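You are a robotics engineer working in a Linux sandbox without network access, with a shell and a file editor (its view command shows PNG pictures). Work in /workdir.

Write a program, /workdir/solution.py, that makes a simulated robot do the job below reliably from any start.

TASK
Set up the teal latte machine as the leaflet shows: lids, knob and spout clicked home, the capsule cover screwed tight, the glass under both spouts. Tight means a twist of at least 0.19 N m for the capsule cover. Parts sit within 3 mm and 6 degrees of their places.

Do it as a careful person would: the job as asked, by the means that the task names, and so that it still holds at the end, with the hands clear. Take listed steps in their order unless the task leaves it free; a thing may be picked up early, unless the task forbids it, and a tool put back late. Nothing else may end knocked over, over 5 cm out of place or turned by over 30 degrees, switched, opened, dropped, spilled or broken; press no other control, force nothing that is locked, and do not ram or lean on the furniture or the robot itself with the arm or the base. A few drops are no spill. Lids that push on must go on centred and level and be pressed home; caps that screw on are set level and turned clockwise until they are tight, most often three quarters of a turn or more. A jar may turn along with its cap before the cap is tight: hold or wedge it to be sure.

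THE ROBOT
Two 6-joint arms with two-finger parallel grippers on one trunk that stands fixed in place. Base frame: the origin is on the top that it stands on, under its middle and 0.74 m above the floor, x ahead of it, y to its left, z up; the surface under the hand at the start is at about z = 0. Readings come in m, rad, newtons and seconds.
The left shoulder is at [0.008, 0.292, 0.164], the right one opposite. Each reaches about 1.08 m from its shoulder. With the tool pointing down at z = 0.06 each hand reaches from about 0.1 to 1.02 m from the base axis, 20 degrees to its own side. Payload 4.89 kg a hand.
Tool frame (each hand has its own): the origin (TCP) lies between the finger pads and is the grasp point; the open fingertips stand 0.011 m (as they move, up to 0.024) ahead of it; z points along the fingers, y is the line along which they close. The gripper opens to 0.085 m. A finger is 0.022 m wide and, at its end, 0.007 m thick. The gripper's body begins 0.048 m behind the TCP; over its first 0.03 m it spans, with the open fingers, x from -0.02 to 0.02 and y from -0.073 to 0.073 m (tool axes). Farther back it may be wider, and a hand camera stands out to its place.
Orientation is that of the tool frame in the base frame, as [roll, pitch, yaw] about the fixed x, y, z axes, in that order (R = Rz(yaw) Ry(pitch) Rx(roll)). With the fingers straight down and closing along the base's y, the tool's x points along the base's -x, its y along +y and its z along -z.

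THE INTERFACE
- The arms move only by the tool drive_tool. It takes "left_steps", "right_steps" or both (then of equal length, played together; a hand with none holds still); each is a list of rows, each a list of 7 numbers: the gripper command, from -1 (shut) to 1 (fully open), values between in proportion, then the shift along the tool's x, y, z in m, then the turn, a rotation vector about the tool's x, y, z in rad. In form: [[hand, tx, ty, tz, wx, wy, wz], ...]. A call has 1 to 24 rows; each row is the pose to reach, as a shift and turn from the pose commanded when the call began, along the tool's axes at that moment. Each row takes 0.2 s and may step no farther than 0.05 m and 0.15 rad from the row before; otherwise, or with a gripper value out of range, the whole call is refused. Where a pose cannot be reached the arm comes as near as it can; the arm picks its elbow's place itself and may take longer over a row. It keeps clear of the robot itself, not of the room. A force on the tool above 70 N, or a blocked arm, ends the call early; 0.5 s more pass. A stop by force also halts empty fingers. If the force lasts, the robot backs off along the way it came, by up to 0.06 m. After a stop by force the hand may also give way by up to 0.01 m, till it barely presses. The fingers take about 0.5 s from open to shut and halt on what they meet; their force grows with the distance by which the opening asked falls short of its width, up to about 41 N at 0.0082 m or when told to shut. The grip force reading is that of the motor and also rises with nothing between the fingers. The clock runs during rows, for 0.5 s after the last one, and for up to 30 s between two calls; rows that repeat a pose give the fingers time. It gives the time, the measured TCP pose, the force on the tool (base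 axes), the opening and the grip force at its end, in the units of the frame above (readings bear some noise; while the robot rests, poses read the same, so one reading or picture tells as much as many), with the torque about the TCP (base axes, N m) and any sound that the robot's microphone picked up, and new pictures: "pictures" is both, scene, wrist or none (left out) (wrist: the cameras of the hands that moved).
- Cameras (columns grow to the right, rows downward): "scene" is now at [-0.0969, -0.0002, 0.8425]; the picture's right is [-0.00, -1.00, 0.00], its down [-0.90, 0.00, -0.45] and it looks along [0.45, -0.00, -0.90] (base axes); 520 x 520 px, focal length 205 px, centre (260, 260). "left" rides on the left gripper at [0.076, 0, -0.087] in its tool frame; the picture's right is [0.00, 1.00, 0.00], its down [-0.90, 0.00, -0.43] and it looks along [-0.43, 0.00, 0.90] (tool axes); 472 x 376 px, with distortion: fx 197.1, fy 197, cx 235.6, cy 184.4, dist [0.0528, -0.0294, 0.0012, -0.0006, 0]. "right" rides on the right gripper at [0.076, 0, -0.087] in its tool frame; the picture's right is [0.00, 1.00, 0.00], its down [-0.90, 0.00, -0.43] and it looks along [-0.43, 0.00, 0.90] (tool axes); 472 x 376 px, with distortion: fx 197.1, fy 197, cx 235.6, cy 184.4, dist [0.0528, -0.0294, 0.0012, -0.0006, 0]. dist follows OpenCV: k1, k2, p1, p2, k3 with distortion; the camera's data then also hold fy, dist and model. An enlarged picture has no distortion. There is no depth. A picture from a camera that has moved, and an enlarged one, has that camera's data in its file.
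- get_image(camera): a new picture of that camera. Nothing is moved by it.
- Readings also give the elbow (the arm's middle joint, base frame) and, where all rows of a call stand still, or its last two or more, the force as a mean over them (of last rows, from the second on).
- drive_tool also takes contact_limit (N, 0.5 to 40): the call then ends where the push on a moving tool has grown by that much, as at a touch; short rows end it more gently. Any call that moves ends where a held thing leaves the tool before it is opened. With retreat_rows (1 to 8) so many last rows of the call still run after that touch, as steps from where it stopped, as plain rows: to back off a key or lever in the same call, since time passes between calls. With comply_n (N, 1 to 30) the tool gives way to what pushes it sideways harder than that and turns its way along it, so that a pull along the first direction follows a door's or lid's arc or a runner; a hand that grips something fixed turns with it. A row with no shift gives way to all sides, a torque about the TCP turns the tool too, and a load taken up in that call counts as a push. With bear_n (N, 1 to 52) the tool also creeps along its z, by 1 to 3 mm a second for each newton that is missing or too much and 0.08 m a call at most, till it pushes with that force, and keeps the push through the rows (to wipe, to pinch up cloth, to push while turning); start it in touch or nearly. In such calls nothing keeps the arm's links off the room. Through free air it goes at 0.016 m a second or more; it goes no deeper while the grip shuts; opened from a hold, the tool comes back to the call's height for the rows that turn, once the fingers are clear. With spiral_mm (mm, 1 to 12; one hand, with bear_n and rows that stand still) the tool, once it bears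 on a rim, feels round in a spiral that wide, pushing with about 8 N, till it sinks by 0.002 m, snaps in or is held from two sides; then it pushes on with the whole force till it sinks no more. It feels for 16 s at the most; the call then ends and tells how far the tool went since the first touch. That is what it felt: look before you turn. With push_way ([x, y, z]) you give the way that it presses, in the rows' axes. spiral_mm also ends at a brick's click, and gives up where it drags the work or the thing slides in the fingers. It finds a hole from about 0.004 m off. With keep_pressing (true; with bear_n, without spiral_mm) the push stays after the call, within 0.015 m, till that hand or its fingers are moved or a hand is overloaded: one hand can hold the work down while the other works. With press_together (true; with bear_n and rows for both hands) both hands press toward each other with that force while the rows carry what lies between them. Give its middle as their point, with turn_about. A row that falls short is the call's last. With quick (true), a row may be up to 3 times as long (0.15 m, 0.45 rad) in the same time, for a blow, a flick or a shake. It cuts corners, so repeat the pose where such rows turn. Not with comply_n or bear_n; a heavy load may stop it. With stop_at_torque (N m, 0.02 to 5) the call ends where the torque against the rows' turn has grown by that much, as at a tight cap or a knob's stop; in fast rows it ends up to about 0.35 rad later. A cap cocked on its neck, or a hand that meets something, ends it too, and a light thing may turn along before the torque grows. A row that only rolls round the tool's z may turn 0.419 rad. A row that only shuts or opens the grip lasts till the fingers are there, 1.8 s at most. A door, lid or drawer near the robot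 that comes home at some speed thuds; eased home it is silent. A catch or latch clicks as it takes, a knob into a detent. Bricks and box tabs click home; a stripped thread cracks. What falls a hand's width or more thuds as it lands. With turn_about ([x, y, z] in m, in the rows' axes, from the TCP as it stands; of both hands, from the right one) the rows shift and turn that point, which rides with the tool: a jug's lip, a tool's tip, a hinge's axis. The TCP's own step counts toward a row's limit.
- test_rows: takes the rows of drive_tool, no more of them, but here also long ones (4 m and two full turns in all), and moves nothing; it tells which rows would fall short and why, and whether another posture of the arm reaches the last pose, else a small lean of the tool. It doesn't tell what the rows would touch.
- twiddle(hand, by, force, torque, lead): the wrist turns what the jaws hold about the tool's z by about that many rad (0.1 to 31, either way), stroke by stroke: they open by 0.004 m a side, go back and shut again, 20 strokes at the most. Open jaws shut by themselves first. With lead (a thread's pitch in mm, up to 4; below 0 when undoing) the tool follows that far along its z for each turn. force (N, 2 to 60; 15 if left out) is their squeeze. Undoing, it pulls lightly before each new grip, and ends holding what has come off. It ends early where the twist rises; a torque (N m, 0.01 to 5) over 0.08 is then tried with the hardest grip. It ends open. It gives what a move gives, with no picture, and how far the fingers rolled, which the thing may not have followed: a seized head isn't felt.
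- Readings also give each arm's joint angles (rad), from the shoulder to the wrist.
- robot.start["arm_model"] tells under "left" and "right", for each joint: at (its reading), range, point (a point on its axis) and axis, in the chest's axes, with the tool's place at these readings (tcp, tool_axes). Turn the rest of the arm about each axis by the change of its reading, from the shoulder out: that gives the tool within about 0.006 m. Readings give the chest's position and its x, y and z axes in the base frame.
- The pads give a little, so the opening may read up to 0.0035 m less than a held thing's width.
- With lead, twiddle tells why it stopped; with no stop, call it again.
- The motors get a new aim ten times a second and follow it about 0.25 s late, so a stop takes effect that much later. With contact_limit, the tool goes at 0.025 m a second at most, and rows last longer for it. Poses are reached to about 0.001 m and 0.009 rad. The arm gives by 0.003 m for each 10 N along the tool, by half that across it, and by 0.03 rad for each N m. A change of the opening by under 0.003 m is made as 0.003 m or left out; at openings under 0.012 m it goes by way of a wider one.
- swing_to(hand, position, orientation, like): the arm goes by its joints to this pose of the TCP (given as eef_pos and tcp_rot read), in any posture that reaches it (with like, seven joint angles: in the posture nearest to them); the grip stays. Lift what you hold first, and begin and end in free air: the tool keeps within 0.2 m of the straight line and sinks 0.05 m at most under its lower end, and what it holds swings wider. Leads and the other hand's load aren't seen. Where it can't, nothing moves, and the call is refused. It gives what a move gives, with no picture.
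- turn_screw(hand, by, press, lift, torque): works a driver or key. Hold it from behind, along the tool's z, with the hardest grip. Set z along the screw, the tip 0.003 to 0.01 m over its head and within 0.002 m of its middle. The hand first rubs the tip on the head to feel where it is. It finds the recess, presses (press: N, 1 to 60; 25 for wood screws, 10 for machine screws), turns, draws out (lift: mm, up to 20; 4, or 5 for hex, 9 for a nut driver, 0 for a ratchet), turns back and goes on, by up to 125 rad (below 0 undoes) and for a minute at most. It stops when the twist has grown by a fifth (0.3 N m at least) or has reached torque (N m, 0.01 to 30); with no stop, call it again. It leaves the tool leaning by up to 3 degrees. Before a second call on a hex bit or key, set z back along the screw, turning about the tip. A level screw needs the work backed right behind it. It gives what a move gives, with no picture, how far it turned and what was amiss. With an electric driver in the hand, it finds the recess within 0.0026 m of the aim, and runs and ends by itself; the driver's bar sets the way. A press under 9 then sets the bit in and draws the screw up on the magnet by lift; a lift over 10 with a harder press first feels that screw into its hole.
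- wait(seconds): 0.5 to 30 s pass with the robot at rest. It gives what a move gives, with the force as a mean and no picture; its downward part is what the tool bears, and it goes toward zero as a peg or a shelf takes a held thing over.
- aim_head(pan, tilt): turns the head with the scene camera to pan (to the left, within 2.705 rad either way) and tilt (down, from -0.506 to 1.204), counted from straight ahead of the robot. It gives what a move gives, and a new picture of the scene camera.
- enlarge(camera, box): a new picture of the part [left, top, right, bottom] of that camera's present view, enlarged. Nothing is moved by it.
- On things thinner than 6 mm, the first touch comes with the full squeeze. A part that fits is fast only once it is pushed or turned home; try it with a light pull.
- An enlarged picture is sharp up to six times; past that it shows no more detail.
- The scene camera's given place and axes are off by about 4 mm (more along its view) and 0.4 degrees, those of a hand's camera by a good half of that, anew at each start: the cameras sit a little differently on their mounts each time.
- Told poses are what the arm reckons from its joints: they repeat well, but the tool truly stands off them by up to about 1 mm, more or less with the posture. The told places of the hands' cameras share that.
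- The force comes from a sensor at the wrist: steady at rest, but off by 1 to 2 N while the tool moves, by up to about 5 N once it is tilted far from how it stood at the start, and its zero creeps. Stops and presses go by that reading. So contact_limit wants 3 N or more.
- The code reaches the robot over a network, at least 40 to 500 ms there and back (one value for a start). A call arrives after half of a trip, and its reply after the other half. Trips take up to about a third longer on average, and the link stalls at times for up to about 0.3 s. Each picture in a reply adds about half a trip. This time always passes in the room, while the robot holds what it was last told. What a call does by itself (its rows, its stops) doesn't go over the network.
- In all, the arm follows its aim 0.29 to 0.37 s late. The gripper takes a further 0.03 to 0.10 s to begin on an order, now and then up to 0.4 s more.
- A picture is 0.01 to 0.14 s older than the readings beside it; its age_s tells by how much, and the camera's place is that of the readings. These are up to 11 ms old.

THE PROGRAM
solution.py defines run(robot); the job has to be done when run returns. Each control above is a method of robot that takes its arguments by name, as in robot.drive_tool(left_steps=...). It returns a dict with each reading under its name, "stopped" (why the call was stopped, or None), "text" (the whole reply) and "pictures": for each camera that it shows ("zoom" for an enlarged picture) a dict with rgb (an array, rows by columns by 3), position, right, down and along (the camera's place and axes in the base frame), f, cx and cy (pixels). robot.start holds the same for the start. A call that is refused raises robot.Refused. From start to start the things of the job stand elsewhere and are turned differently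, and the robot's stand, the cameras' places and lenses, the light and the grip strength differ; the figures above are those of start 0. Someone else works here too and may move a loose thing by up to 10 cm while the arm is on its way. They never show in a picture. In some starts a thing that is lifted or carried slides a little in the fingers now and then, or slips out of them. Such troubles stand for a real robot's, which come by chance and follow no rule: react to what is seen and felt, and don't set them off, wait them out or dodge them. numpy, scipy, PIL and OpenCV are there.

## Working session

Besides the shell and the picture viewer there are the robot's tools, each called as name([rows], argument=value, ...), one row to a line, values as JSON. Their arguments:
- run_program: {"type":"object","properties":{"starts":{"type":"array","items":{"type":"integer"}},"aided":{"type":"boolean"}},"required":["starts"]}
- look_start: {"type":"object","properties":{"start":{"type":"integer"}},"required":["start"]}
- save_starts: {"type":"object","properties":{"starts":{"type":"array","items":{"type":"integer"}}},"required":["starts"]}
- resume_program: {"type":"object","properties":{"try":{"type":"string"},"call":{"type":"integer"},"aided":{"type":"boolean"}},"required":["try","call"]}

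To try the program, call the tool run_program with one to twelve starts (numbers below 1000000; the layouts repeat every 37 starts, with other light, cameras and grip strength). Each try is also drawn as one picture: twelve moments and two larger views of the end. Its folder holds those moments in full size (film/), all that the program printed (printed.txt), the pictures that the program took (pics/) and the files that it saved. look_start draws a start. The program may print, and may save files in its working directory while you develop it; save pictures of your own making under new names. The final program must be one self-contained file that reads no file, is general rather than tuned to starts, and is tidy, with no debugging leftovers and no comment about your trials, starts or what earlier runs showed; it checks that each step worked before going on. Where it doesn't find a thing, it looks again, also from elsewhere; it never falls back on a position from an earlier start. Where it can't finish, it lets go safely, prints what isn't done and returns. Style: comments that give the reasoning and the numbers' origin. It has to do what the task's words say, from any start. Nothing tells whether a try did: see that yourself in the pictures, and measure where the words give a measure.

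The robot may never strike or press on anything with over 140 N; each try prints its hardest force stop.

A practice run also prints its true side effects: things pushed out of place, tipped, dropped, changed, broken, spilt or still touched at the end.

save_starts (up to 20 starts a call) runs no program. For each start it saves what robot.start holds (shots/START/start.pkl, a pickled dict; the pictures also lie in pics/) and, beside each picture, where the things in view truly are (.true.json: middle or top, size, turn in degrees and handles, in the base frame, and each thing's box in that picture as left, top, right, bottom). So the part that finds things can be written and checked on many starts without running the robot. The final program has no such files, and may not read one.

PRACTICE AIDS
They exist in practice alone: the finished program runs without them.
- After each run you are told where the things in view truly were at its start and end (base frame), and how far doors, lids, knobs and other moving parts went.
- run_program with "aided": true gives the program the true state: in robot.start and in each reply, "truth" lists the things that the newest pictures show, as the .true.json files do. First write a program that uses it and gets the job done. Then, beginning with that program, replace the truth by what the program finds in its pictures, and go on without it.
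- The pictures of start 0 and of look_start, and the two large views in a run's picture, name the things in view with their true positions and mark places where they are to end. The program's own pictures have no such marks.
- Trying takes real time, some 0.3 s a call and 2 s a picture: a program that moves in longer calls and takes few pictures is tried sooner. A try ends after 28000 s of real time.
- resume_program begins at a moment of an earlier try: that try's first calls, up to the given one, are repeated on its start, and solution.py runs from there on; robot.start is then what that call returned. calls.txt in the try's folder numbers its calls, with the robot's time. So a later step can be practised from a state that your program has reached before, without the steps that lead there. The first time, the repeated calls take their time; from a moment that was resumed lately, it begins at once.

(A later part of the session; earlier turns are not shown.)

```bash
cd /workdir; cat src/f_arm.py src/g_cell.py
```

```text
# ------------------------------------------------------------------- arms

class Arm:
    """The kinematics of one arm, elbow up, with the lengths of robot.start['arm_model'].

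    The left arm is the mirror image of the right one, so both are worked out as a right arm.
    """
    UPPER, FORE, SHOULDER, ASIDE, WRIST, TOOL = .425, .392, .164, .134, .1, .2421
    # The joints' ranges less a reserve, and off the stretched elbow and the flat wrist, where small steps
    # of the tool ask for large ones of the joints. A tighter elbow would fold the wrist onto the shoulder.
    LOW = np.array([-2.9, -1.6, .3, -1.05, .4, -2.97])
    HIGH = np.array([2.9, 1.9, 2.74, 4.65, 2.74, 2.97])
    # Radii of the balls of links(): column, shoulder, upper arm, elbow, forearm, wrist.
    RADII = np.repeat([.078, .066, .058, .066, .048, .05], [3, 3, 6, 4, 6, 8])

    def __init__(self, base):
        self.mirror = np.array([1., -np.sign(base[1]), 1.])
        self.base = np.array([base[0], -abs(base[1]), self.SHOULDER])

    @staticmethod
    def _plane(pan):
        return np.c_[np.cos(pan), np.sin(pan), 0 * pan], np.c_[-np.sin(pan), np.cos(pan), 0 * pan]

    def solve(self, poses):
        """Joint angles for each of these tool poses; NaN where there are none."""
        poses = np.reshape(poses, (-1, 4, 4))
        x, z, tcp = (poses[:, :3, k] * self.mirror for k in (0, 2, 3))
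        wrist = tcp - self.TOOL * z - self.base
        with np.errstate(invalid='ignore'):
            pan = np.arctan2(wrist[:, 1], wrist[:, 0]) - np.arcsin(self.ASIDE / np.hypot(*wrist[:, :2].T))
            ahead, side = self._plane(pan)
            link = unit(np.cross(z, side))
            end = wrist - self.WRIST * link
            far, high = (end * ahead).sum(1), end[:, 2]
            elbow = np.arccos((far ** 2 + high ** 2 - self.UPPER ** 2 - self.FORE ** 2) / (2 * self.UPPER * self.FORE))
            lift = np.arctan2(far, high) - np.arctan2(self.FORE * np.sin(elbow), self.UPPER + self.FORE * np.cos(elbow))
            pitch = lift + elbow + math.pi / 2 - np.arctan2((link * ahead).sum(1), link[:, 2])
            roll = np.arctan2((x * np.cross(link, z)).sum(1), -(x * link).sum(1))
            joints = np.c_[pan, lift, elbow, wrap(pitch - 1.8) + 1.8, np.arccos((z * side).sum(1)), roll]
        joints[~((joints > self.LOW) & (joints < self.HIGH)).all(1)] = np.nan
        return joints

    def links(self, joints):
        """The tool poses, and the middles of the balls that fill the links, for these joints."""
        pan, lift, elbow, pitch, swing, roll = np.reshape(joints, (-1, 6)).T
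        ahead, side = self._plane(pan)

        def leaning(angle):
            return np.sin(angle)[:, None] * ahead + np.cos(angle)[:, None] * UP

        upper, fore = self.UPPER * leaning(lift), self.FORE * leaning(lift + elbow)
        link = leaning(lift + elbow + math.pi / 2 - pitch)
        z = np.cos(swing)[:, None] * side + np.sin(swing)[:, None] * np.cross(side, link)
        x = np.sin(roll)[:, None] * np.cross(link, z) - np.cos(roll)[:, None] * link
        end = upper + fore + self.ASIDE * side
        wrist = end + self.WRIST * link
        balls = ([0 * side + UP * d for d in (-.13, -.06, .01)] + [side * d for d in (.07, .115, .158)]
                 + [upper * k / 7 + .138 * side for k in range(1, 7)] + [upper + side * d for d in (.158, .11, .06, .01)]
                 + [upper + fore * k / 7 + .007 * side for k in range(1, 7)]
                 + [end - side * d for d in (.145, .095, .05)] + [end + link * d for d in (-.02, .04)]
                 + [wrist + z * d for d in (-.02, .02, .05)])
        poses = np.tile(np.eye(4), (len(pan), 1, 1))
        x, z = x * self.mirror, z * self.mirror
        poses[:, :3] = np.dstack([x, np.cross(z, x), z, (self.base + wrist) * self.mirror + self.TOOL * z])
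        return poses, (self.base + np.stack(balls, 1)) * self.mirror


def carried(poses, points):
    """These points of the tool frame, for each of the poses."""
    return points[:, :3] @ poses[:, :3, :3].transpose(0, 2, 1) + poses[:, None, :3, 3]


def block_gaps(points, frame, size):
    """Distance from each point to a block with rounded upright corners; negative inside."""
    local = np.abs((points - frame[:3, 3]) @ frame[:3, :3]) - size[:3]
    x, y, z = local[..., 0] + size[3], local[..., 1] + size[3], local[..., 2]
    side = np.hypot(np.maximum(x, 0), np.maximum(y, 0)) + np.minimum(np.maximum(x, y), 0) - size[3]
    return np.hypot(np.maximum(side, 0), np.maximum(z, 0)) + np.minimum(np.maximum(side, z), 0)


def blocks_of(places):
    return [(pose @ frame, size) for thing, pose in places.items() for frame, size in thing.shape.blocks]


def clearance(points, places):
    """Distance from each point to the nearest of these things."""
    return np.min([np.ones(points.shape[:-1])] + [block_gaps(points, *block) for block in blocks_of(places)], axis=0)


def ball_gaps(middles, radii, others, other_radii):
    """The least gap between two sets of balls, for each row."""
    squares = ((middles ** 2).sum(-1)[..., None] + (others ** 2).sum(-1)[..., None, :]
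               - 2 * middles @ np.swapaxes(others, -1, -2))
    return (np.sqrt(np.maximum(squares, 0)) - radii[:, None] - other_radii).min((-1, -2))


def small_steps(postures):
    return np.vstack([np.linspace(a, b, 2 + int(np.abs(b - a).max() / .025)) for a, b in zip(postures, postures[1:])])


class Space:
    """The room that one arm has, among the things at their places and beside the other arm."""
    FAR = .05

    def __init__(self, arm, places, other, other_joints):
        """With other_joints None, the other arm counts only with its fixed column."""
        self.arm = arm
        self.blocks = blocks_of(places)
        poses, links = other.links(np.zeros(6) if other_joints is None else other_joints)
        body = hand_balls(.085)[1]
        count = 3 if other_joints is None else None
        self.other = np.vstack([links[0], carried(poses, body)[0], poses[0, :3, 3]])[:count]
        # The robot itself refuses to come close to its other arm.
        self.other_radii = np.r_[other.RADII, body[:, 3], .055][:count] + .02
        # The shoulder sweeps low round the column. No way leads past a tall thing that stands there.
        swings = np.arange(-100, 101) * .025
        shoulders = arm.links(np.outer(arm.joints[0] + swings, (1, 0, 0, 0, 0, 0)))[1][:, 3:6]
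        gaps = (clearance(shoulders, places) - arm.RADII[3:6]).min(1)
        blocked = swings[gaps < min(6 * MM, gaps[100] - MM)]
        self.pans = arm.joints[0] + np.r_[blocked[blocked < 0].max(initial=-9), blocked[blocked > 0].min(initial=9)]

    def gaps(self, joints, width, load=None, landing=False):
        """The least free distance (FAR at the most, -1 out of reach) in each posture.

        load is (part, its pose in the tool). In landing, the fingers may come down close to
        what lies under them. The links, whose balls are rough, get 4 mm on top.
        """
        joints = np.reshape(joints, (-1, 6))
        gaps = np.full(len(joints), -1.)
        valid = np.isfinite(joints).all(1) & (joints[:, 0] > self.pans[0]) & (joints[:, 0] < self.pans[1])
        if not valid.any():
            return gaps
        poses, links = self.arm.links(joints[valid])
        fingers, body = hand_balls(round(width, 3))
        if load:
            hull = apply(load[1], load[0].shape.hull)
            fingers = np.vstack([fingers, np.c_[hull, np.full(len(hull), 2 * MM)]])
        groups = [(links[:, 6:], self.arm.RADII[6:] + 4 * MM, False),
                  (carried(poses, body), body[:, 3], False), (carried(poses, fingers), fingers[:, 3], landing)]
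        least = np.full(len(poses), self.FAR)
        for middles, radii, lands in groups:
            least = np.minimum(least, ball_gaps(middles, radii, self.other, self.other_radii))
            centre, lowest = middles.mean(1), (middles[..., 2] - radii).min(1)
            extent = (np.linalg.norm(middles - centre[:, None], axis=2) + radii).max(1)
            for frame, size in self.blocks:
                rows = block_gaps(centre, frame, size) - extent < least
                if lands:
                    rows &= lowest < frame[2, 3] + np.abs(frame[2, :3]) @ size[:3] - MM
                if rows.any():
                    least[rows] = np.minimum(least[rows], (block_gaps(middles[rows], frame, size) - radii).min(1))
        for middles, radii, _ in groups[1:]:
            least = np.minimum(least, ball_gaps(middles, radii, links[:, :20], self.arm.RADII[:20] + .01))
        folded = ball_gaps(links[:, 22:], self.arm.RADII[22:], links[:, :12], self.arm.RADII[:12] + .022)
        gaps[valid] = np.minimum(least, folded)
        return gaps

    def line_gaps(self, lines, width):
        """The least gap along each of these chains of tool poses, which lead to a part or away from it."""
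        joints = self.arm.solve(lines).reshape(len(lines), -1, 6)
        # A jump of a joint means that the wrist would have to unwind on the way.
        joints[~(np.abs(np.diff(joints, axis=1)).max((1, 2), initial=0) < 1)] = np.nan
        return self.gaps(joints, width, landing=True).reshape(len(lines), -1).min(1)

    def route(self, start, goal, width, load=None, floor=0.):
        """Joint angles, in small steps, of a free way between two postures; or None.

        The lowest way straight over the things, and over the floor, comes first: a load that
        slips then falls least far.
        """
        ends = np.array([start, goal])
        if not np.isfinite(ends).all():
            return None
        tight = self.gaps(ends, width, load) - 1.5 * MM
        poses = self.arm.links(ends)[0]

        def free(postures):
            """Away from its ends a way keeps 20 mm clear of everything."""
            away = np.linalg.norm(self.arm.links(postures)[0][:, None, :3, 3] - poses[:, :3, 3], axis=2)
            needed = np.minimum(.02, (tight + .1 * np.maximum(away - .03, 0)).min(1))
            return self.gaps(postures, width, load) >= needed

        def climb(end, height):
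            """The postures up from one end; a tilted hand may first draw back from under something."""
            pose = poses[end]
            rise = max(0, height - pose[2, 3]) * UP
            back = -.05 * unit(pose[:3, 2] * (1, 1, 0)) + min(.02, rise[2]) * UP
            for first in (rise / 4, back):
                way = np.vstack([ends[end], self.arm.solve([shift(*first + (rise - first[2] * UP) * k / 3) @ pose
                                                            for k in range(4)])])
                if np.isfinite(way).all() and free(small_steps(way)).all():
                    return way
            return ends[end:end + 1]

        for height in np.arange(max(floor, poses[:, 2, 3].min()), .56, .04):
            way = small_steps([*climb(0, height), *climb(1, height)[::-1]])
            if free(way[::4]).all() and free(way).all():
                return way
        return self.roam([list(climb(end, .3)) for end in (0, 1)], free)

    def roam(self, stems, free):
        """Grow a tree of free ways from each stem, towards chance postures, till the two meet."""
        chance = np.random.default_rng(0)
        trees = [[stem[:k + 1] for k in range(len(stem))] for stem in stems]

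        def grow(tree, target):
            way = min(tree, key=lambda way: norm((way[-1] - target) * (1, 1, 1, .5, .5, .2)))
            steps = small_steps([way[-1], target])
            count = int(np.argmin(np.r_[free(steps), False]))
            if count == len(steps) or count > 4:
                tree.append(way + [steps[-1 if count == len(steps) else count - 3]])
            return count == len(steps)

        for attempt in range(200):
            stray = chance.normal(0, (.4, .35, .45, .25, .25, .6))
            # The wrist makes up for shoulder and elbow, so that the hand stays about as level as it is.
            stray[3] += stray[1] + stray[2]
            target = stems[0][-1] + (stems[1][-1] - stems[0][-1]) * chance.uniform() + stray
            first, second = trees[::1 if attempt % 2 else -1]
            grow(first, np.clip(target, self.arm.LOW + .1, self.arm.HIGH - .1))
            if grow(second, first[-1][-1]):
                way, kept = trees[0][-1] + trees[1][-1][::-1], [0]
                while kept[-1] < len(way) - 1:
                    kept.append(next(k for k in range(len(way) - 1, kept[-1], -1)
                                     if k == kept[-1] + 1 or free(small_steps([way[kept[-1]], way[k]])).all()))
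                return small_steps([way[k] for k in kept])
        return None


# -------------------------------------------------------------- the robot

class Trouble(Exception):
    """A step has not worked; the text tells what was seen or felt."""


class Hand(Arm):
    """An arm with its latest readings, its camera, and what it holds: (part, its pose in the tool)."""

    def __init__(self, side, start):
        super().__init__(start['arm_model'][side]['point'][0])
        self.side = side
        self.opening = .085
        self.load = None
        self.read(start)
        self.camera = Camera(start['pictures'][side], self.pose)

    def read(self, reply):
        self.pose = shift(*reply[self.side + '_eef_pos'])
        self.pose[:3, :3] = Rotation.from_euler('xyz', reply[self.side + '_tcp_rot']).as_matrix()
        self.joints = np.delete(reply[self.side + '_joint angles'], 2)
        self.width = float(np.clip(reply[self.side + '_gripper_width'], 0, .085))
        self.force = np.array(reply[self.side + '_contact_force'], float)

    @property
    def load_pose(self):
        return self.pose @ self.load[1]

    def carrying_to(self, pose):
        """The tool pose that brings the load to this pose."""
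        return pose @ inv(self.load[1])


class Camera:
    """A camera's lens and whole picture, and how it rides on its carrier: as told, and the correction to that."""

    def __init__(self, picture, carrier):
        self.whole = {key: picture[key] for key in ('rgb', 'f', 'cx', 'cy')}
        told = shift(*picture['position'])
        told[:3, :3] = Rotation.from_matrix(np.transpose([picture[k] for k in ('right', 'down', 'along')])).as_matrix()
        self.on_carrier = inv(carrier) @ told
        self.mount = np.zeros(6)


def eased(length):
    """Stops from 0 to 1 along a way that is this many full steps long, slower at both ends.

    The last stop comes twice: the arm lags by a third of a second, and readings are wanted at rest.
    """
    speeds = [min(1., .35 * (k + 1)) for k in range(int(length / 2) + 3)]
    count = next(n for n in range(1, len(speeds) + 1) if 2 * sum(speeds[:n]) >= length)
    steps = np.array(speeds[:count] + speeds[count - 1::-1] + [0])
    return np.cumsum(steps) / steps.sum()


class Cell:
    """The robot, and where the things are thought to be."""

    def __init__(self, robot):
        self.robot = robot
        self.hands = [Hand('left', robot.start), Hand('right', robot.start)]
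        self.scene = Camera(robot.start['pictures']['scene'], np.eye(4))
        self.places = {BENCH: np.eye(4), MAST: np.eye(4)}
        self.seated = []
        # (thing, pose) for where a missing thing may be: still to be looked at, and looked at in vain.
        self.hunches, self.tried = [], []
        # Where to search first. The arms' feet hide most from the scene camera.
        self.trail = [hand.base * hand.mirror for hand in self.hands]
        self.clicked = False

    def call(self, control, **arguments):
        try:
            reply = getattr(self.robot, control)(**arguments)
        except self.robot.Refused as refusal:
            raise Trouble(f'{control} was refused: {refusal}') from refusal
        for hand in self.hands:
            if hand.side + '_eef_pos' in reply:
                hand.read(reply)
        self.clicked |= 'snap' in reply['text']
        for hand in self.hands:
            # Shut on a load, the fingers stand some 8 mm wider than they are asked to.
            gone = 'left the tool' in str(reply['stopped']) and hand.side + '_steps' in arguments
            if hand.load and (gone or hand.width < hand.opening + MM):
                part, pose, hand.load = hand.load[0], hand.load_pose, None
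                # It has fallen into its seat, if it was over that, or else onto the bench.
                seat = self.places.get(part.host, shift(x=9)) @ part.seat
                over = norm(seat[:2, 3] - pose[:2, 3]) < .03
                self.lose(part, standing(*pose[:2, 3], yaw_of(pose), over * seat[2, 3]))
                raise Trouble(f'the {part.name} has slipped out of the fingers')
        return reply

    def other(self, hand):
        return self.hands[hand is self.hands[0]]

    def missing(self):
        held = [hand.load[0] for hand in self.hands if hand.load]
        return [thing for thing in (MACHINE, BLOCK, *PARTS) if thing not in (*self.places, *self.seated, *held)]

    def lose(self, thing, pose):
        """Give up a thing's place, with those of the parts on it, and search from this pose on."""
        stuck = [part for part in IN_BLOCK if part not in self.seated]
        for lost in (thing, *{MACHINE: self.seated, BLOCK: stuck}.get(thing, ())):
            self.places.pop(lost, None)
        self.hunches.append((thing, pose))
        self.trail = [pose[:3, 3]]

    def open_hunches(self):
        """The hunches that are still worth a look; the block's holes count among them."""
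        holes = [(part, self.places[BLOCK] @ hole) for part, hole in IN_BLOCK.items() if BLOCK in self.places]
        return [(thing, pose) for thing, pose in holes + self.hunches
                if thing in self.missing() and vacant(thing, pose, self.places)
                and not any(other is thing and alike(thing, pose, there) for other, there in self.tried)]

    def with_seated(self, places):
        """Add to these places those of the parts that sit on the machine."""
        for part in self.seated:
            if part.host in places:
                places.setdefault(part, places[part.host] @ part.seat)
        return places

    def space(self, hand, beside=True):
        """The hand's room among all that is known or suspected, with the other arm beside it or not."""
        places = self.with_seated({**dict(self.open_hunches()[::-1]), **self.places})
        return Space(hand, places, self.other(hand), self.other(hand).joints if beside else None)

    def drive(self, hand, poses, **options):
        """Play these tool poses as rows. Gives the last reply, at the first stop at the latest."""
        origin = hand.pose
        for first in range(0, len(poses), 24):
            steps = [inv(origin) @ pose for pose in poses[first:first + 24]]
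            rows = [[hand.opening / .0425 - 1, *map(float, step[:3, 3]), *map(float, rotvec(step))] for step in steps]
            reply = self.call('drive_tool', **{hand.side + '_steps': rows}, **options)
            if reply['stopped']:
                break
            origin = origin @ steps[-1]
        return reply

    def line(self, hand, goal, step=.02, **options):
        """Go straight to the goal, by at most this step (m) a row."""
        way = inv(hand.pose) @ goal
        length = max(norm(way[:3, 3]) / step, norm(rotvec(way)) / .1)
        return self.drive(hand, [between(hand.pose, goal, share) for share in eased(length)], **options)

    def go(self, hand, goal, step=.02, **options):
        """Go straight to the goal, where nothing should be in the way."""
        reply = self.line(hand, goal, step, **options)
        if reply['stopped']:
            raise Trouble(f'the {hand.side} hand was stopped: {reply["stopped"]}')
        if norm(hand.pose[:3, 3] - goal[:3, 3]) > 6 * MM:
            raise Trouble(f'the {hand.side} hand fell short of its goal')

    def settle(self, hand, goal, point=(0, 0, 0), within=.2 * MM):
        """Work off what the joints' play leaves between the goal and this point of the tool."""
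        for _ in range(4):
            if norm((apply(goal, point) - apply(hand.pose, point))[:2]) < within:
                break
            self.go(hand, goal)

    def jaws(self, hand, opening):
        hand.opening = float(np.clip(opening, 0, .085))
        self.drive(hand, [hand.pose] * 2)

    def route(self, hand, joints):
        """While a thing's place isn't known, the hand keeps above the tallest."""
        return self.space(hand).route(hand.joints, joints, hand.width, hand.load, .25 * bool(self.missing()))

    def travel(self, hand, goal):
        """Go to this tool pose, or to these joint angles, by a way that is clear of everything."""
        joints = goal if goal.ndim == 1 else hand.solve(goal)[0]
        if np.abs(joints - hand.joints).max() < .01:
            return
        way = self.route(hand, joints)
        if way is None:
            raise Trouble(f'no free way for the {hand.side} hand')
        poses = hand.links(way)[0]
        # Rows may step 0.05 m and 0.15 rad; a load is carried more gently.
        lengths = [max(norm(b[:3, 3] - a[:3, 3]) / (.03 if hand.load else .04), norm(rotvec(inv(a) @ b)) / .125)
                   for a, b in zip(poses, poses[1:])]
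        along = np.r_[0, np.cumsum(lengths)]
        stops = eased(along[-1]) * along[-1]
        rows = hand.links(np.transpose([np.interp(stops, along, q) for q in way.T]))[0]
        reply = self.drive(hand, rows)
        if reply['stopped']:
            raise Trouble(f'the {hand.side} hand was stopped: {reply["stopped"]}')
        if norm(hand.pose[:3, 3] - poses[-1, :3, 3]) > .01:
            raise Trouble(f'the {hand.side} hand fell short of its goal')

    def outlook(self, hand, joints=None, picture=None):
        """What this hand's camera (None: the scene camera) has in sight, as the arm stands or with these joints.

        Without a picture it serves to work out what would show.
        """
        camera, carrier, shapes, balls = hand.camera if hand else self.scene, np.eye(4), [], []
        for each in self.hands:
            supposed = each is hand and joints is not None
            poses, links = each.links(joints if supposed else each.joints)
            pose = poses[0] if supposed else each.pose
            carrier = pose if each is hand else carrier
            balls.append(np.c_[links[0], each.RADII])
            shapes.append((hand_shape(round(each.width, 3)), pose))
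            if each.load:
                shapes.append((each.load[0].shape, pose @ each.load[1]))
        return View(picture or camera.whole, carrier @ camera.on_carrier, camera.mount,
                    self.places, shapes, np.vstack(balls))

    def look(self, hand, points, margin=.012):
        """A picture by this hand's camera (None: the scene camera), enlarged to these points and a margin (m)."""
        view = self.outlook(hand)
        in_camera = apply(inv(view.pose), points)
        pixels, pad = view.pixels(in_camera), margin * view.f / max(in_camera[:, 2].min(), .05)
        low, high = np.clip(pixels.min(0) - pad, 0, view.size), np.clip(pixels.max(0) + pad, 0, view.size)
        # Enlarging by more than six shows no more detail.
        span = view.size * np.clip(((high - low) / view.size).max(), 1 / 6, 1)
        corner = np.clip((low + high - span) / 2, 0, view.size - span)
        box = [int(round(edge)) for edge in (*corner, *(corner + span))]
        reply = self.call('enlarge', camera=hand.side if hand else 'scene', box=box)
        return self.outlook(hand, picture=reply['pictures']['zoom'])
```

```bash
cd /workdir; cat src/h_plan.py src/i_look.py
```

```text
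# --------------------------------------------------------------- planning

# rest: the idle arm's joints. grip: the number of the grip, tool: its pose in the part's frame.
# spot: where on the bench the part goes (None: into its seat), spin: how it is turned there.
Plan = namedtuple('Plan', 'cost part hand rest grip tool spot spin')

# Room between each finger and a part, on the way to it and from it.
PLAY = 6 * MM
# The tray is let into its bay this far out, so that the fingers stay in front of the machine.
TRAY_OUT = 26 * MM
# An idle arm holds its hand high: (pan in degrees towards the middle, lift, elbow).
RESTS = np.array([(pan * DEG, lift, elbow, lift + elbow, math.pi / 2, 0) for pan, lift, elbow in
                  ((0, -.25, 1.7), (0, -.7, 1.95), (-25, -.25, 1.7), (-25, -.7, 1.95), (20, -.15, 1.55), (25, -.7, 1.95),
                   (0, -.15, 1.35), (0, -1.05, 2.05), (25, -1.05, 2.05), (50, -1.05, 2.05), (20, .15, .9),
                   (45, -.1, 1.), (45, .25, .75), (45, -.4, 1.1), (60, -.05, .75), (60, .3, .5), (75, 0, .6))])


def opened(width):
    return min(.085, width + 2 * PLAY)


def chain(corners, count):
    """Poses along the straight lines between these."""
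    return [corners[0]] + [between(a, b, k / count) for a, b in zip(corners, corners[1:]) for k in range(1, count + 1)]


def hover(part, pose, tool):
    """The tool above its grip on a part, with the fingertips 35 mm higher than the part."""
    tool = pose @ tool
    return raised(tool, part.shape.heights(pose)[1] + .035 - apply(tool, (0, 0, fingertip(.085)))[2])


def backed(tool):
    """The tool drawn back so far that its fingers are clear of what they held."""
    return tool @ shift(z=-.05)


class Planner(Cell):
    """Works out which hand takes a part, how, and what has to make way first."""

    def __init__(self, robot):
        super().__init__(robot)
        self.failures = Counter()

    def loose(self, places):
        return {part: places[part] for part in PARTS if part in places and part not in self.seated + list(IN_BLOCK)}

    def seat_of(self, part, host=None):
        """Where the hand lets go of a part, by its host's place or by this pose of the host."""
        seat = (self.places[part.host] if host is None else host) @ part.seat
        return seat @ shift(y=-TRAY_OUT) if part is TRAY else seat

    def way_in(self, part, goal):
        """A part's poses on its way to a goal: where it is looked at, just before it enters, and there."""
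        def off(front, height):
            return shift(*self.places[MACHINE][:3, :3] @ (0, -front, height)) @ goal

        if on_bench(part, goal):
            return [off(0, .04), off(0, 4 * MM), goal]
        if part is GLASS:
            # It slides in from the front: the milk spout passes only 5 mm over its rim.
            return [off(.08, 2.5 * MM), off(0, 2.5 * MM), goal]
        # The hand is too tall to lift the grid straight over the tray, under the machine's head.
        return [off(.02 * (part is GRID), part.depth + .035), off(0, part.depth + 3 * MM), goal]

    def tray_push(self, hand, places):
        """The shut fingers' poses above the tray's front, before it, and where it is home; or None."""
        machine, fingers = self.places[MACHINE], hand_balls(0)[0]
        ways = []
        for lean, spin in itertools.product((12, 22), (0, 45, -45, 90, -90)):
            tool = tool_at((3 * MM, 0, .018), 90 * DEG, lean * DEG, 0) @ turn(z=spin * DEG)
            middles = apply(tool, fingers[:, :3])
            foremost = (middles[:, 1] + fingers[:, 3])[middles[:, 2] < .032].max()
            ways.append([machine @ shift(0, -.082 - foremost - front, height) @ tool
                         for front, height in ((TRAY_OUT + 6 * MM, .05), (TRAY_OUT + 6 * MM, 0), (0, 0))])
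        space = Space(hand, without(places, TRAY), self.other(hand), None)
        gaps = space.line_gaps([chain(way, 3) for way in ways], 0)
        return ways[gaps.argmax()] if gaps.max() > 3 * MM else None

    def fingertip_press(self, hand, part):
        """The shut fingers' poses above a part's top and on it; or None."""
        top, ways = apply(self.places[part], (0, 0, part.height)), []
        for tilt, yaw in itertools.product((0, 12, -12, 25, -25), range(0, 360, 30)):
            # A tilted hand presses with the lower corner of its pads, 11 mm off their middle.
            tool = tool_at(top, yaw * DEG, tilt * DEG, 0) @ shift(x=-11 * MM * np.sign(tilt))
            ways.append([raised(tool, .03), tool])
        gaps = Space(hand, without(self.places, part), self.other(hand), self.other(hand).joints).line_gaps(ways, 0)
        costs = np.arange(len(ways)) // 12 + .2 * np.abs(hand.solve([way[0] for way in ways]) - hand.joints).sum(1)
        costs = np.where(gaps > 3 * MM, costs + .01 / np.maximum(gaps, 1e-4), np.inf)
        return ways[costs.argmin()] if np.isfinite(costs.min()) else None

    def rests(self, hand):
        """The postures in which this arm may idle, its present one first."""
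        rests = RESTS[self.space(hand, beside=False).gaps(RESTS, .085, hand.load) > .012]
        return sorted(rests, key=lambda rest: np.abs(rest - hand.joints).max() > .05) or [hand.joints]

    def options(self, part, places, line):
        """For each hand and each grip that has room along line(tool): the cost, the part's turn, and the line."""
        out = {}
        for hand in self.hands:
            space = Space(hand, without(places, part), self.other(hand), None)
            for index, grip in enumerate(part.grips):
                lines = [line(spin @ grip.tool) for spin in part.turns]
                gaps = space.line_gaps(lines, opened(grip.width))
                pan, _, elbow, _, _, roll = hand.solve([poses[-1] for poses in lines]).T
                strain = .15 * np.abs(roll) + 3 * np.maximum(np.abs(elbow - 1.7) - .7, 0) + 1.5 * np.maximum(pan - .8, 0)
                costs = np.where(gaps > 2.5 * MM, .02 / np.maximum(gaps, 1e-4) + strain, np.inf)
                best = costs.argmin()
                if np.isfinite(costs[best]):
                    out[hand, index] = costs[best], part.turns[best], lines[best]
        return out

    def takes(self, part, places):
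        pose = places[part]
        return self.options(part, places, lambda tool: chain([hover(part, pose, tool), pose @ tool], 3))

    def puts(self, part, goal, places):
        way = chain(self.way_in(part, goal), 3)
        hulls = np.array([apply(pose, part.shape.hull) for pose in way])
        if clearance(hulls, self.loose(without(places, part))).min() < 4 * MM:
            return {}
        out = self.options(part, places, lambda tool: [pose @ tool for pose in way] + [backed(goal @ tool)])
        if on_bench(part, goal):
            return out
        # The cover is turned about the tool's axis, and a push across that axis bends the wrist.
        steepest = 0 if part is COVER else 15 if part.catch and part not in IN_BLOCK else 90
        hands = [hand for hand in self.hands if part is not TRAY or self.tray_push(hand, places)]
        return {(hand, index): option for (hand, index), option in out.items()
                if hand in hands and part.grips[index].tilt <= steepest}

    def plan(self, part, spot=None):
        """The best way to take a part from its place to this spot, or else to its seat; or None."""
        goal = self.seat_of(part) if spot is None else spot
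        takes, puts = self.takes(part, self.places), self.puts(part, goal, self.places)
        beside = {hand: [(rest, Space(hand, {}, self.other(hand), rest)) for rest in self.rests(self.other(hand))]
                  for hand in self.hands}
        plans = []
        for hand, index in filter(puts.get, takes):
            grip, take, put = part.grips[index], takes[hand, index], puts[hand, index]
            cost = take[0] + put[0] + grip.cost + self.failures[part, hand, index] ** 2 + self.failures[part, hand]
            joints = hand.solve(take[2] + put[2])
            clear = ((order, rest) for order, (rest, space) in enumerate(beside[hand])
                     if space.gaps(joints, .085).min() > 5 * MM)
            plans += [Plan(cost + .3 * order, part, hand, rest, index, take[1] @ grip.tool, spot, put[1] @ inv(take[1]))
                      for order, rest in itertools.islice(clear, 2)]
        for plan in sorted(plans, key=lambda plan: plan.cost)[:8]:
            hand = plan.hand
            above, entry = hand.solve([hover(part, self.places[part], plan.tool),
                                       self.way_in(part, goal @ plan.spin)[0] @ plan.tool])
            there, back = (Space(hand, places, self.other(hand), plan.rest)
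                           for places in (self.places, without(self.places, part)))
            if (there.route(hand.joints, above, .085) is not None
                    and back.route(above, entry, part.grips[plan.grip].width, (part, inv(plan.tool))) is not None):
                return plan
        return None

    def spots(self, part, here):
        """Poses on the bench where a part may wait, the roomiest and those nearest to this pose first."""
        others = without(self.places, part, BENCH)
        points = np.array([(x, y, .01) for x in np.arange(.1, .53, .02) for y in np.arange(-.44, .47, .02)])
        room = clearance(points, others) - part.radius
        for hand in self.hands:
            # The shoulder sweeps 0.22 m round the arm's foot.
            room = np.minimum(room, np.hypot(*(points - hand.base * hand.mirror)[:, :2].T) - .2 - part.radius / 2)
        # The lane in front of the bay stays free for the tray, the grid and the glass.
        u, v = apply(inv(self.places[MACHINE]), points)[:, :2].T
        room = np.minimum(room, np.maximum(np.abs(u) - .06, -v - .17) - part.radius)
        away = np.hypot(*(points - here[:3, 3])[:, :2].T)
        merit = np.minimum(room, .07) - .04 * away
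        for _ in range(5):
            best = points[merit.argmax()]
            if room[merit.argmax()] < .015:
                return
            for yaw in (0, 90, 45, -45) if part.period and len(part.turns) < 3 else (0,):
                yield standing(*best[:2], yaw_of(self.places[MACHINE]) + yaw * DEG)
            merit[np.hypot(*(points - best)[:, :2].T) < .07] = -1

    def aside(self, part, helps):
        """A plan that sets a loose part down on a free spot where it helps; or None."""
        if self.takes(part, self.places):
            for spot in self.spots(part, self.places[part]):
                plan = helps({**self.places, part: spot}) and self.plan(part, spot)
                if plan:
                    return plan
        return None

    def parking(self, hand):
        """A pose on the bench at which this hand can set down what it holds; or None."""
        part, space = hand.load[0], self.space(hand)
        for spot in self.spots(part, hand.load_pose):
            lines = [[hand.carrying_to(pose @ spin) for pose in self.way_in(part, spot)] for spin in part.turns]
            gaps = space.line_gaps([line + [backed(line[-1])] for line in lines], opened(hand.width))
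            if gaps.max() > 2.5 * MM:
                return spot @ part.turns[gaps.argmax()]
        return None

    def detour(self, part):
        """A plan for a move to a free spot that brings this part nearer to its seat; or None.

        The part itself may wait there, turned for a better grip, or what stands in its way.
        """
        goal = self.seat_of(part)

        def direct(places):
            return bool(self.takes(part, places).keys() & self.puts(part, goal, places).keys())

        def by_a_spot(places):
            return bool(self.takes(part, places) and self.puts(part, goal, places))

        loose = self.loose(without(self.places, part))
        if part not in IN_BLOCK and by_a_spot(self.places):
            plan = self.aside(part, direct)
            if plan:
                return plan
        # What is in the way shows when the loose parts are put back, the farthest first, on a bare bench.
        places, blocking = without(self.places, *loose), []
        works = direct if direct(places) else by_a_spot
        ends = np.array([self.places[part][:2, 3], goal[:2, 3]])
        nearest = sorted(loose, key=lambda other: np.hypot(*(ends - loose[other][:2, 3]).T).min())
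        for other in nearest[::-1] if works(places) else ():
            if works({**places, other: loose[other]}):
                places[other] = loose[other]
            else:
                blocking.insert(0, other)
        # If those are hemmed in themselves, their neighbours go first.
        for other in blocking + [other for other in nearest[:4] if blocking and other not in blocking]:
            plan = self.aside(other, lambda after: works({**places, other: after[other]}))
            if plan:
                return plan
        return None


# -------------------------------------------------------------- surveying

# A square of the bench, to be searched in one picture, and the places of such squares.
PATCH = Thing('patch', Shape().mark(110, 110, 0, 10).mark(55, 55, 0, 10))
PATCHES = [shift(x, y) for x in (.1, .3, .5) for y in (-.42, -.22, -.02, .18, .36, .54)]
# From this merit on, a guess is worth a close look.
HUNCH = .33


class Surveyor(Planner):
    """Finds the things: the scene camera gives hunches, which a hand's camera confirms."""

    def __init__(self, robot):
        super().__init__(robot)
        self.ready = False
        self.unfound = set()

    def retire(self, *hands):
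        for hand in hands:
            self.travel(hand, self.rests(hand)[0])

    # --- looking

    def middle_view(self):
        """The scene camera's view of the middle of the bench, up to the leaflet's height."""
        return self.look(None, [(x, y, z) for x, z in ((.2, 0), (.72, .38)) for y in (-.3, .32)], 0)

    def tiles(self):
        """The scene camera's view of the whole bench, in six pictures that overlap."""
        return [self.look(None, [(x + a, y + b, 0) for a in (-.17, .17) for b in (-.19, .19)], 0)
                for x in (.15, .45) for y in (-.34, .02, .38)]

    def glance(self, thing, pose, hands, margin):
        """A picture of a thing by the first of these cameras that has it in sight as it stands; or None."""
        for hand in hands:
            view = self.outlook(hand)
            sight = view.pose[:3, 3] - pose[:3, 3]
            # At six times, a hand's camera has 1.8 pixels to the millimetre at 0.65 m.
            near = hand is None or norm(sight) < min(.65, 1.5 * sight[2])
            if near and visible(view, thing.shape, pose) > .9:
                return self.look(hand, apply(pose, thing.shape.hull), margin)
        return None

    def eye_at(self, hand, point, distance, heading, slant):
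        """The tool pose from which the hand's camera looks at this point, this far off the vertical.

        The point is put 15 degrees above the picture's middle, where the fingers don't hide it.
        """
        sight = unit(hand.camera.on_carrier[:3, :3] @ (0, -math.tan(15 * DEG), 1))
        tool = turn(z=heading) @ turn(y=math.pi - slant + math.asin(-sight[0]))
        return shift(*point) @ tool @ shift(*-(hand.camera.on_carrier[:3, 3] + distance * sight))

    def go_and_see(self, hand, thing, pose, margin, headings=np.arange(8) * 45 * DEG, distance=.38):
        """A picture of a thing from the place that shows most of it for the least way; or None."""
        self.retire(self.other(hand))
        points = apply(pose, thing.shape.hull)
        # Seen from 24 degrees off the vertical, both the top and the sides of a thing show well.
        slants, headings = np.transpose(list(itertools.product(np.array([24, 12, 36]) * DEG, headings)))
        joints = hand.solve([self.eye_at(hand, (points.min(0) + points.max(0)) / 2, distance, heading, slant)
                             for slant, heading in zip(slants, headings)])
        free = self.space(hand).gaps(joints, hand.width, hand.load) > .025
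        ways = np.abs(joints - hand.joints) @ (1, 1, 1, .5, .5, .3) + 4 * np.abs(slants - 24 * DEG)
        merits = {k: visible(self.outlook(hand, joints[k]), thing.shape, pose) - .02 * ways[k]
                  for k in np.flatnonzero(free)}
        for k in sorted(merits, key=merits.get, reverse=True)[:3]:
            if merits[k] > .2 and self.route(hand, joints[k]) is not None:
                self.travel(hand, joints[k])
                return self.look(hand, points, margin)
        return None

    def close_look(self, thing, pose, margin):
        """A picture of a thing by a hand's camera, a free and near one if it can be; or None."""
        hands = sorted(self.hands, key=lambda hand: (bool(hand.load), norm(hand.base * hand.mirror - pose[:3, 3])))
        return (self.glance(thing, pose, hands, margin)
                or next(filter(None, (self.go_and_see(hand, thing, pose, margin) for hand in hands)), None))

    # --- the cameras' mounts

    def calibrate(self, hand):
        """Find how the hand's camera really sits, from views of the machine from three sides."""
        machine = self.places[MACHINE]
        headings = yaw_of(machine) + (90 - hand.mirror[1] * np.array([0, -80, 80])) * DEG
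        views = list(filter(None, (self.go_and_see(hand, MACHINE, machine, .02, heading + np.array([0, -.3, .3]), .33)
                                   for heading in headings)))
        terms = [(view, MACHINE.shape, lambda x, view=view: inv(view.told @ nudge(x[6:])) @ machine @ nudge(x[:6]))
                 for view in views]
        spread = np.r_[10 * MM, 10 * MM, .3 * MM, .03 * DEG, .03 * DEG, 1.5 * DEG, [3.5 * MM] * 3, [.25 * DEG] * 3]
        x = fit(terms, np.zeros(12), spread, (20, 14, 10, 7, 5, 3, 2, 1.2, .8, .8))[0]
        hand.camera.mount[:] = x[6:]
        self.places[MACHINE] = machine @ nudge(x[:6])
        if len(views) < 2 or min(support([view], MACHINE.shape, self.places[MACHINE], 1.2 * MM) for view in views) < .35:
            raise Trouble(f'the {hand.side} camera does not show the machine where it was found')

    def get_bearings(self):
        """Find the machine and the leaflet, and by the machine how the three cameras sit."""
        for thing in (MACHINE, LEAFLET, ROOM):
            self.places.pop(thing, None)
        views = [self.middle_view()]
        for hand in (*self.hands, None):
            for worth, thing, pose in candidates([MACHINE, LEAFLET], views):
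                if worth > FOUND and vacant(thing, pose, self.places):
                    self.places.setdefault(thing, pose)
            if MACHINE in self.places and LEAFLET in self.places:
                break
            if hand is None:
                raise Trouble('the machine and its leaflet are not both in sight')
            self.retire(hand)
            views = [self.middle_view(), self.look(hand, [(.2, -.5, 0), (.2, .5, 0), (.7, 0, .4)], 0)]
        self.places[ROOM] = self.places[LEAFLET]
        # The hunches keep the shoulders off the tall things while the hands go round the machine.
        self.hunches = []
        self.suspect(self.tiles())
        for hand in self.hands:
            self.calibrate(hand)
        self.retire(*self.hands)
        view, machine = self.middle_view(), self.places[MACHINE]
        mount, met, _ = fit([(view, MACHINE.shape, lambda x: inv(view.told @ nudge(x)) @ machine)], np.zeros(6),
                            [4 * MM, 4 * MM, 6 * MM] + [.4 * DEG] * 3, (20, 14, 8, 5, 3, 2, 1.2, 1))
        if met < .4:
            raise Trouble('the scene camera does not show the machine where the hands saw it')
        self.scene.mount[:] = mount
        self.places[ROOM] = self.places[LEAFLET] = judge([view], LEAFLET, self.places[LEAFLET])[0]
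        self.ready = True

    # --- keeping track

    def suspect(self, views):
        self.hunches += [(thing, pose) for worth, thing, pose in candidates(self.missing(), views) if worth > HUNCH]

    def review(self):
        """Someone else works here too: see that what stands loose, and is in sight, has stayed where it was."""
        for thing, pose in without(self.places, BENCH, MAST, LEAFLET, ROOM).items():
            view = on_bench(thing, pose) and self.glance(thing, pose, [*self.hands, None], .015)
            if view:
                found, met, _ = judge([view], thing, pose)
                if met < .4 or norm(found[:3, 3] - pose[:3, 3]) > 5 * MM:
                    self.lose(thing, pose)

    def follow_hunches(self):
        """Take a close look at each hunch, and keep what that shows."""
        while hunches := self.open_hunches():
            thing, pose = hunches[0]
            view = self.close_look(thing, pose, .04)
            self.tried.append((thing, pose))
            if not view:
                continue
            view.places = without(self.with_seated({**self.places, thing: pose}), thing)
            worth, thing, pose = identify(view, self.missing(), (thing, pose))
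            if worth > FOUND:
                self.places[thing] = pose
                self.with_seated(self.places)

    def survey(self, part):
        """Know where everything is. What has been searched for in vain is searched for again when its turn comes."""
        if self.ready:
            self.review()
        else:
            self.get_bearings()
        self.follow_hunches()
        sought = set(self.missing()) - self.unfound | {MACHINE, part}
        for patch in [None] + sorted(PATCHES, key=lambda patch: min(norm(patch[:3, 3] - point) for point in self.trail)):
            if not sought & set(self.missing()):
                break
            if patch is None:
                self.retire(*[hand for hand in self.hands if not hand.load])
            self.suspect([self.middle_view(), *self.tiles()] if patch is None
                         else list(filter(None, [self.close_look(PATCH, patch, .03)])))
            self.follow_hunches()
        self.hunches, self.tried, self.unfound = [], [], set(self.missing())
        for thing in {MACHINE, part} & self.unfound:
            raise Trouble(f'the {thing.name} is nowhere to be seen')
```

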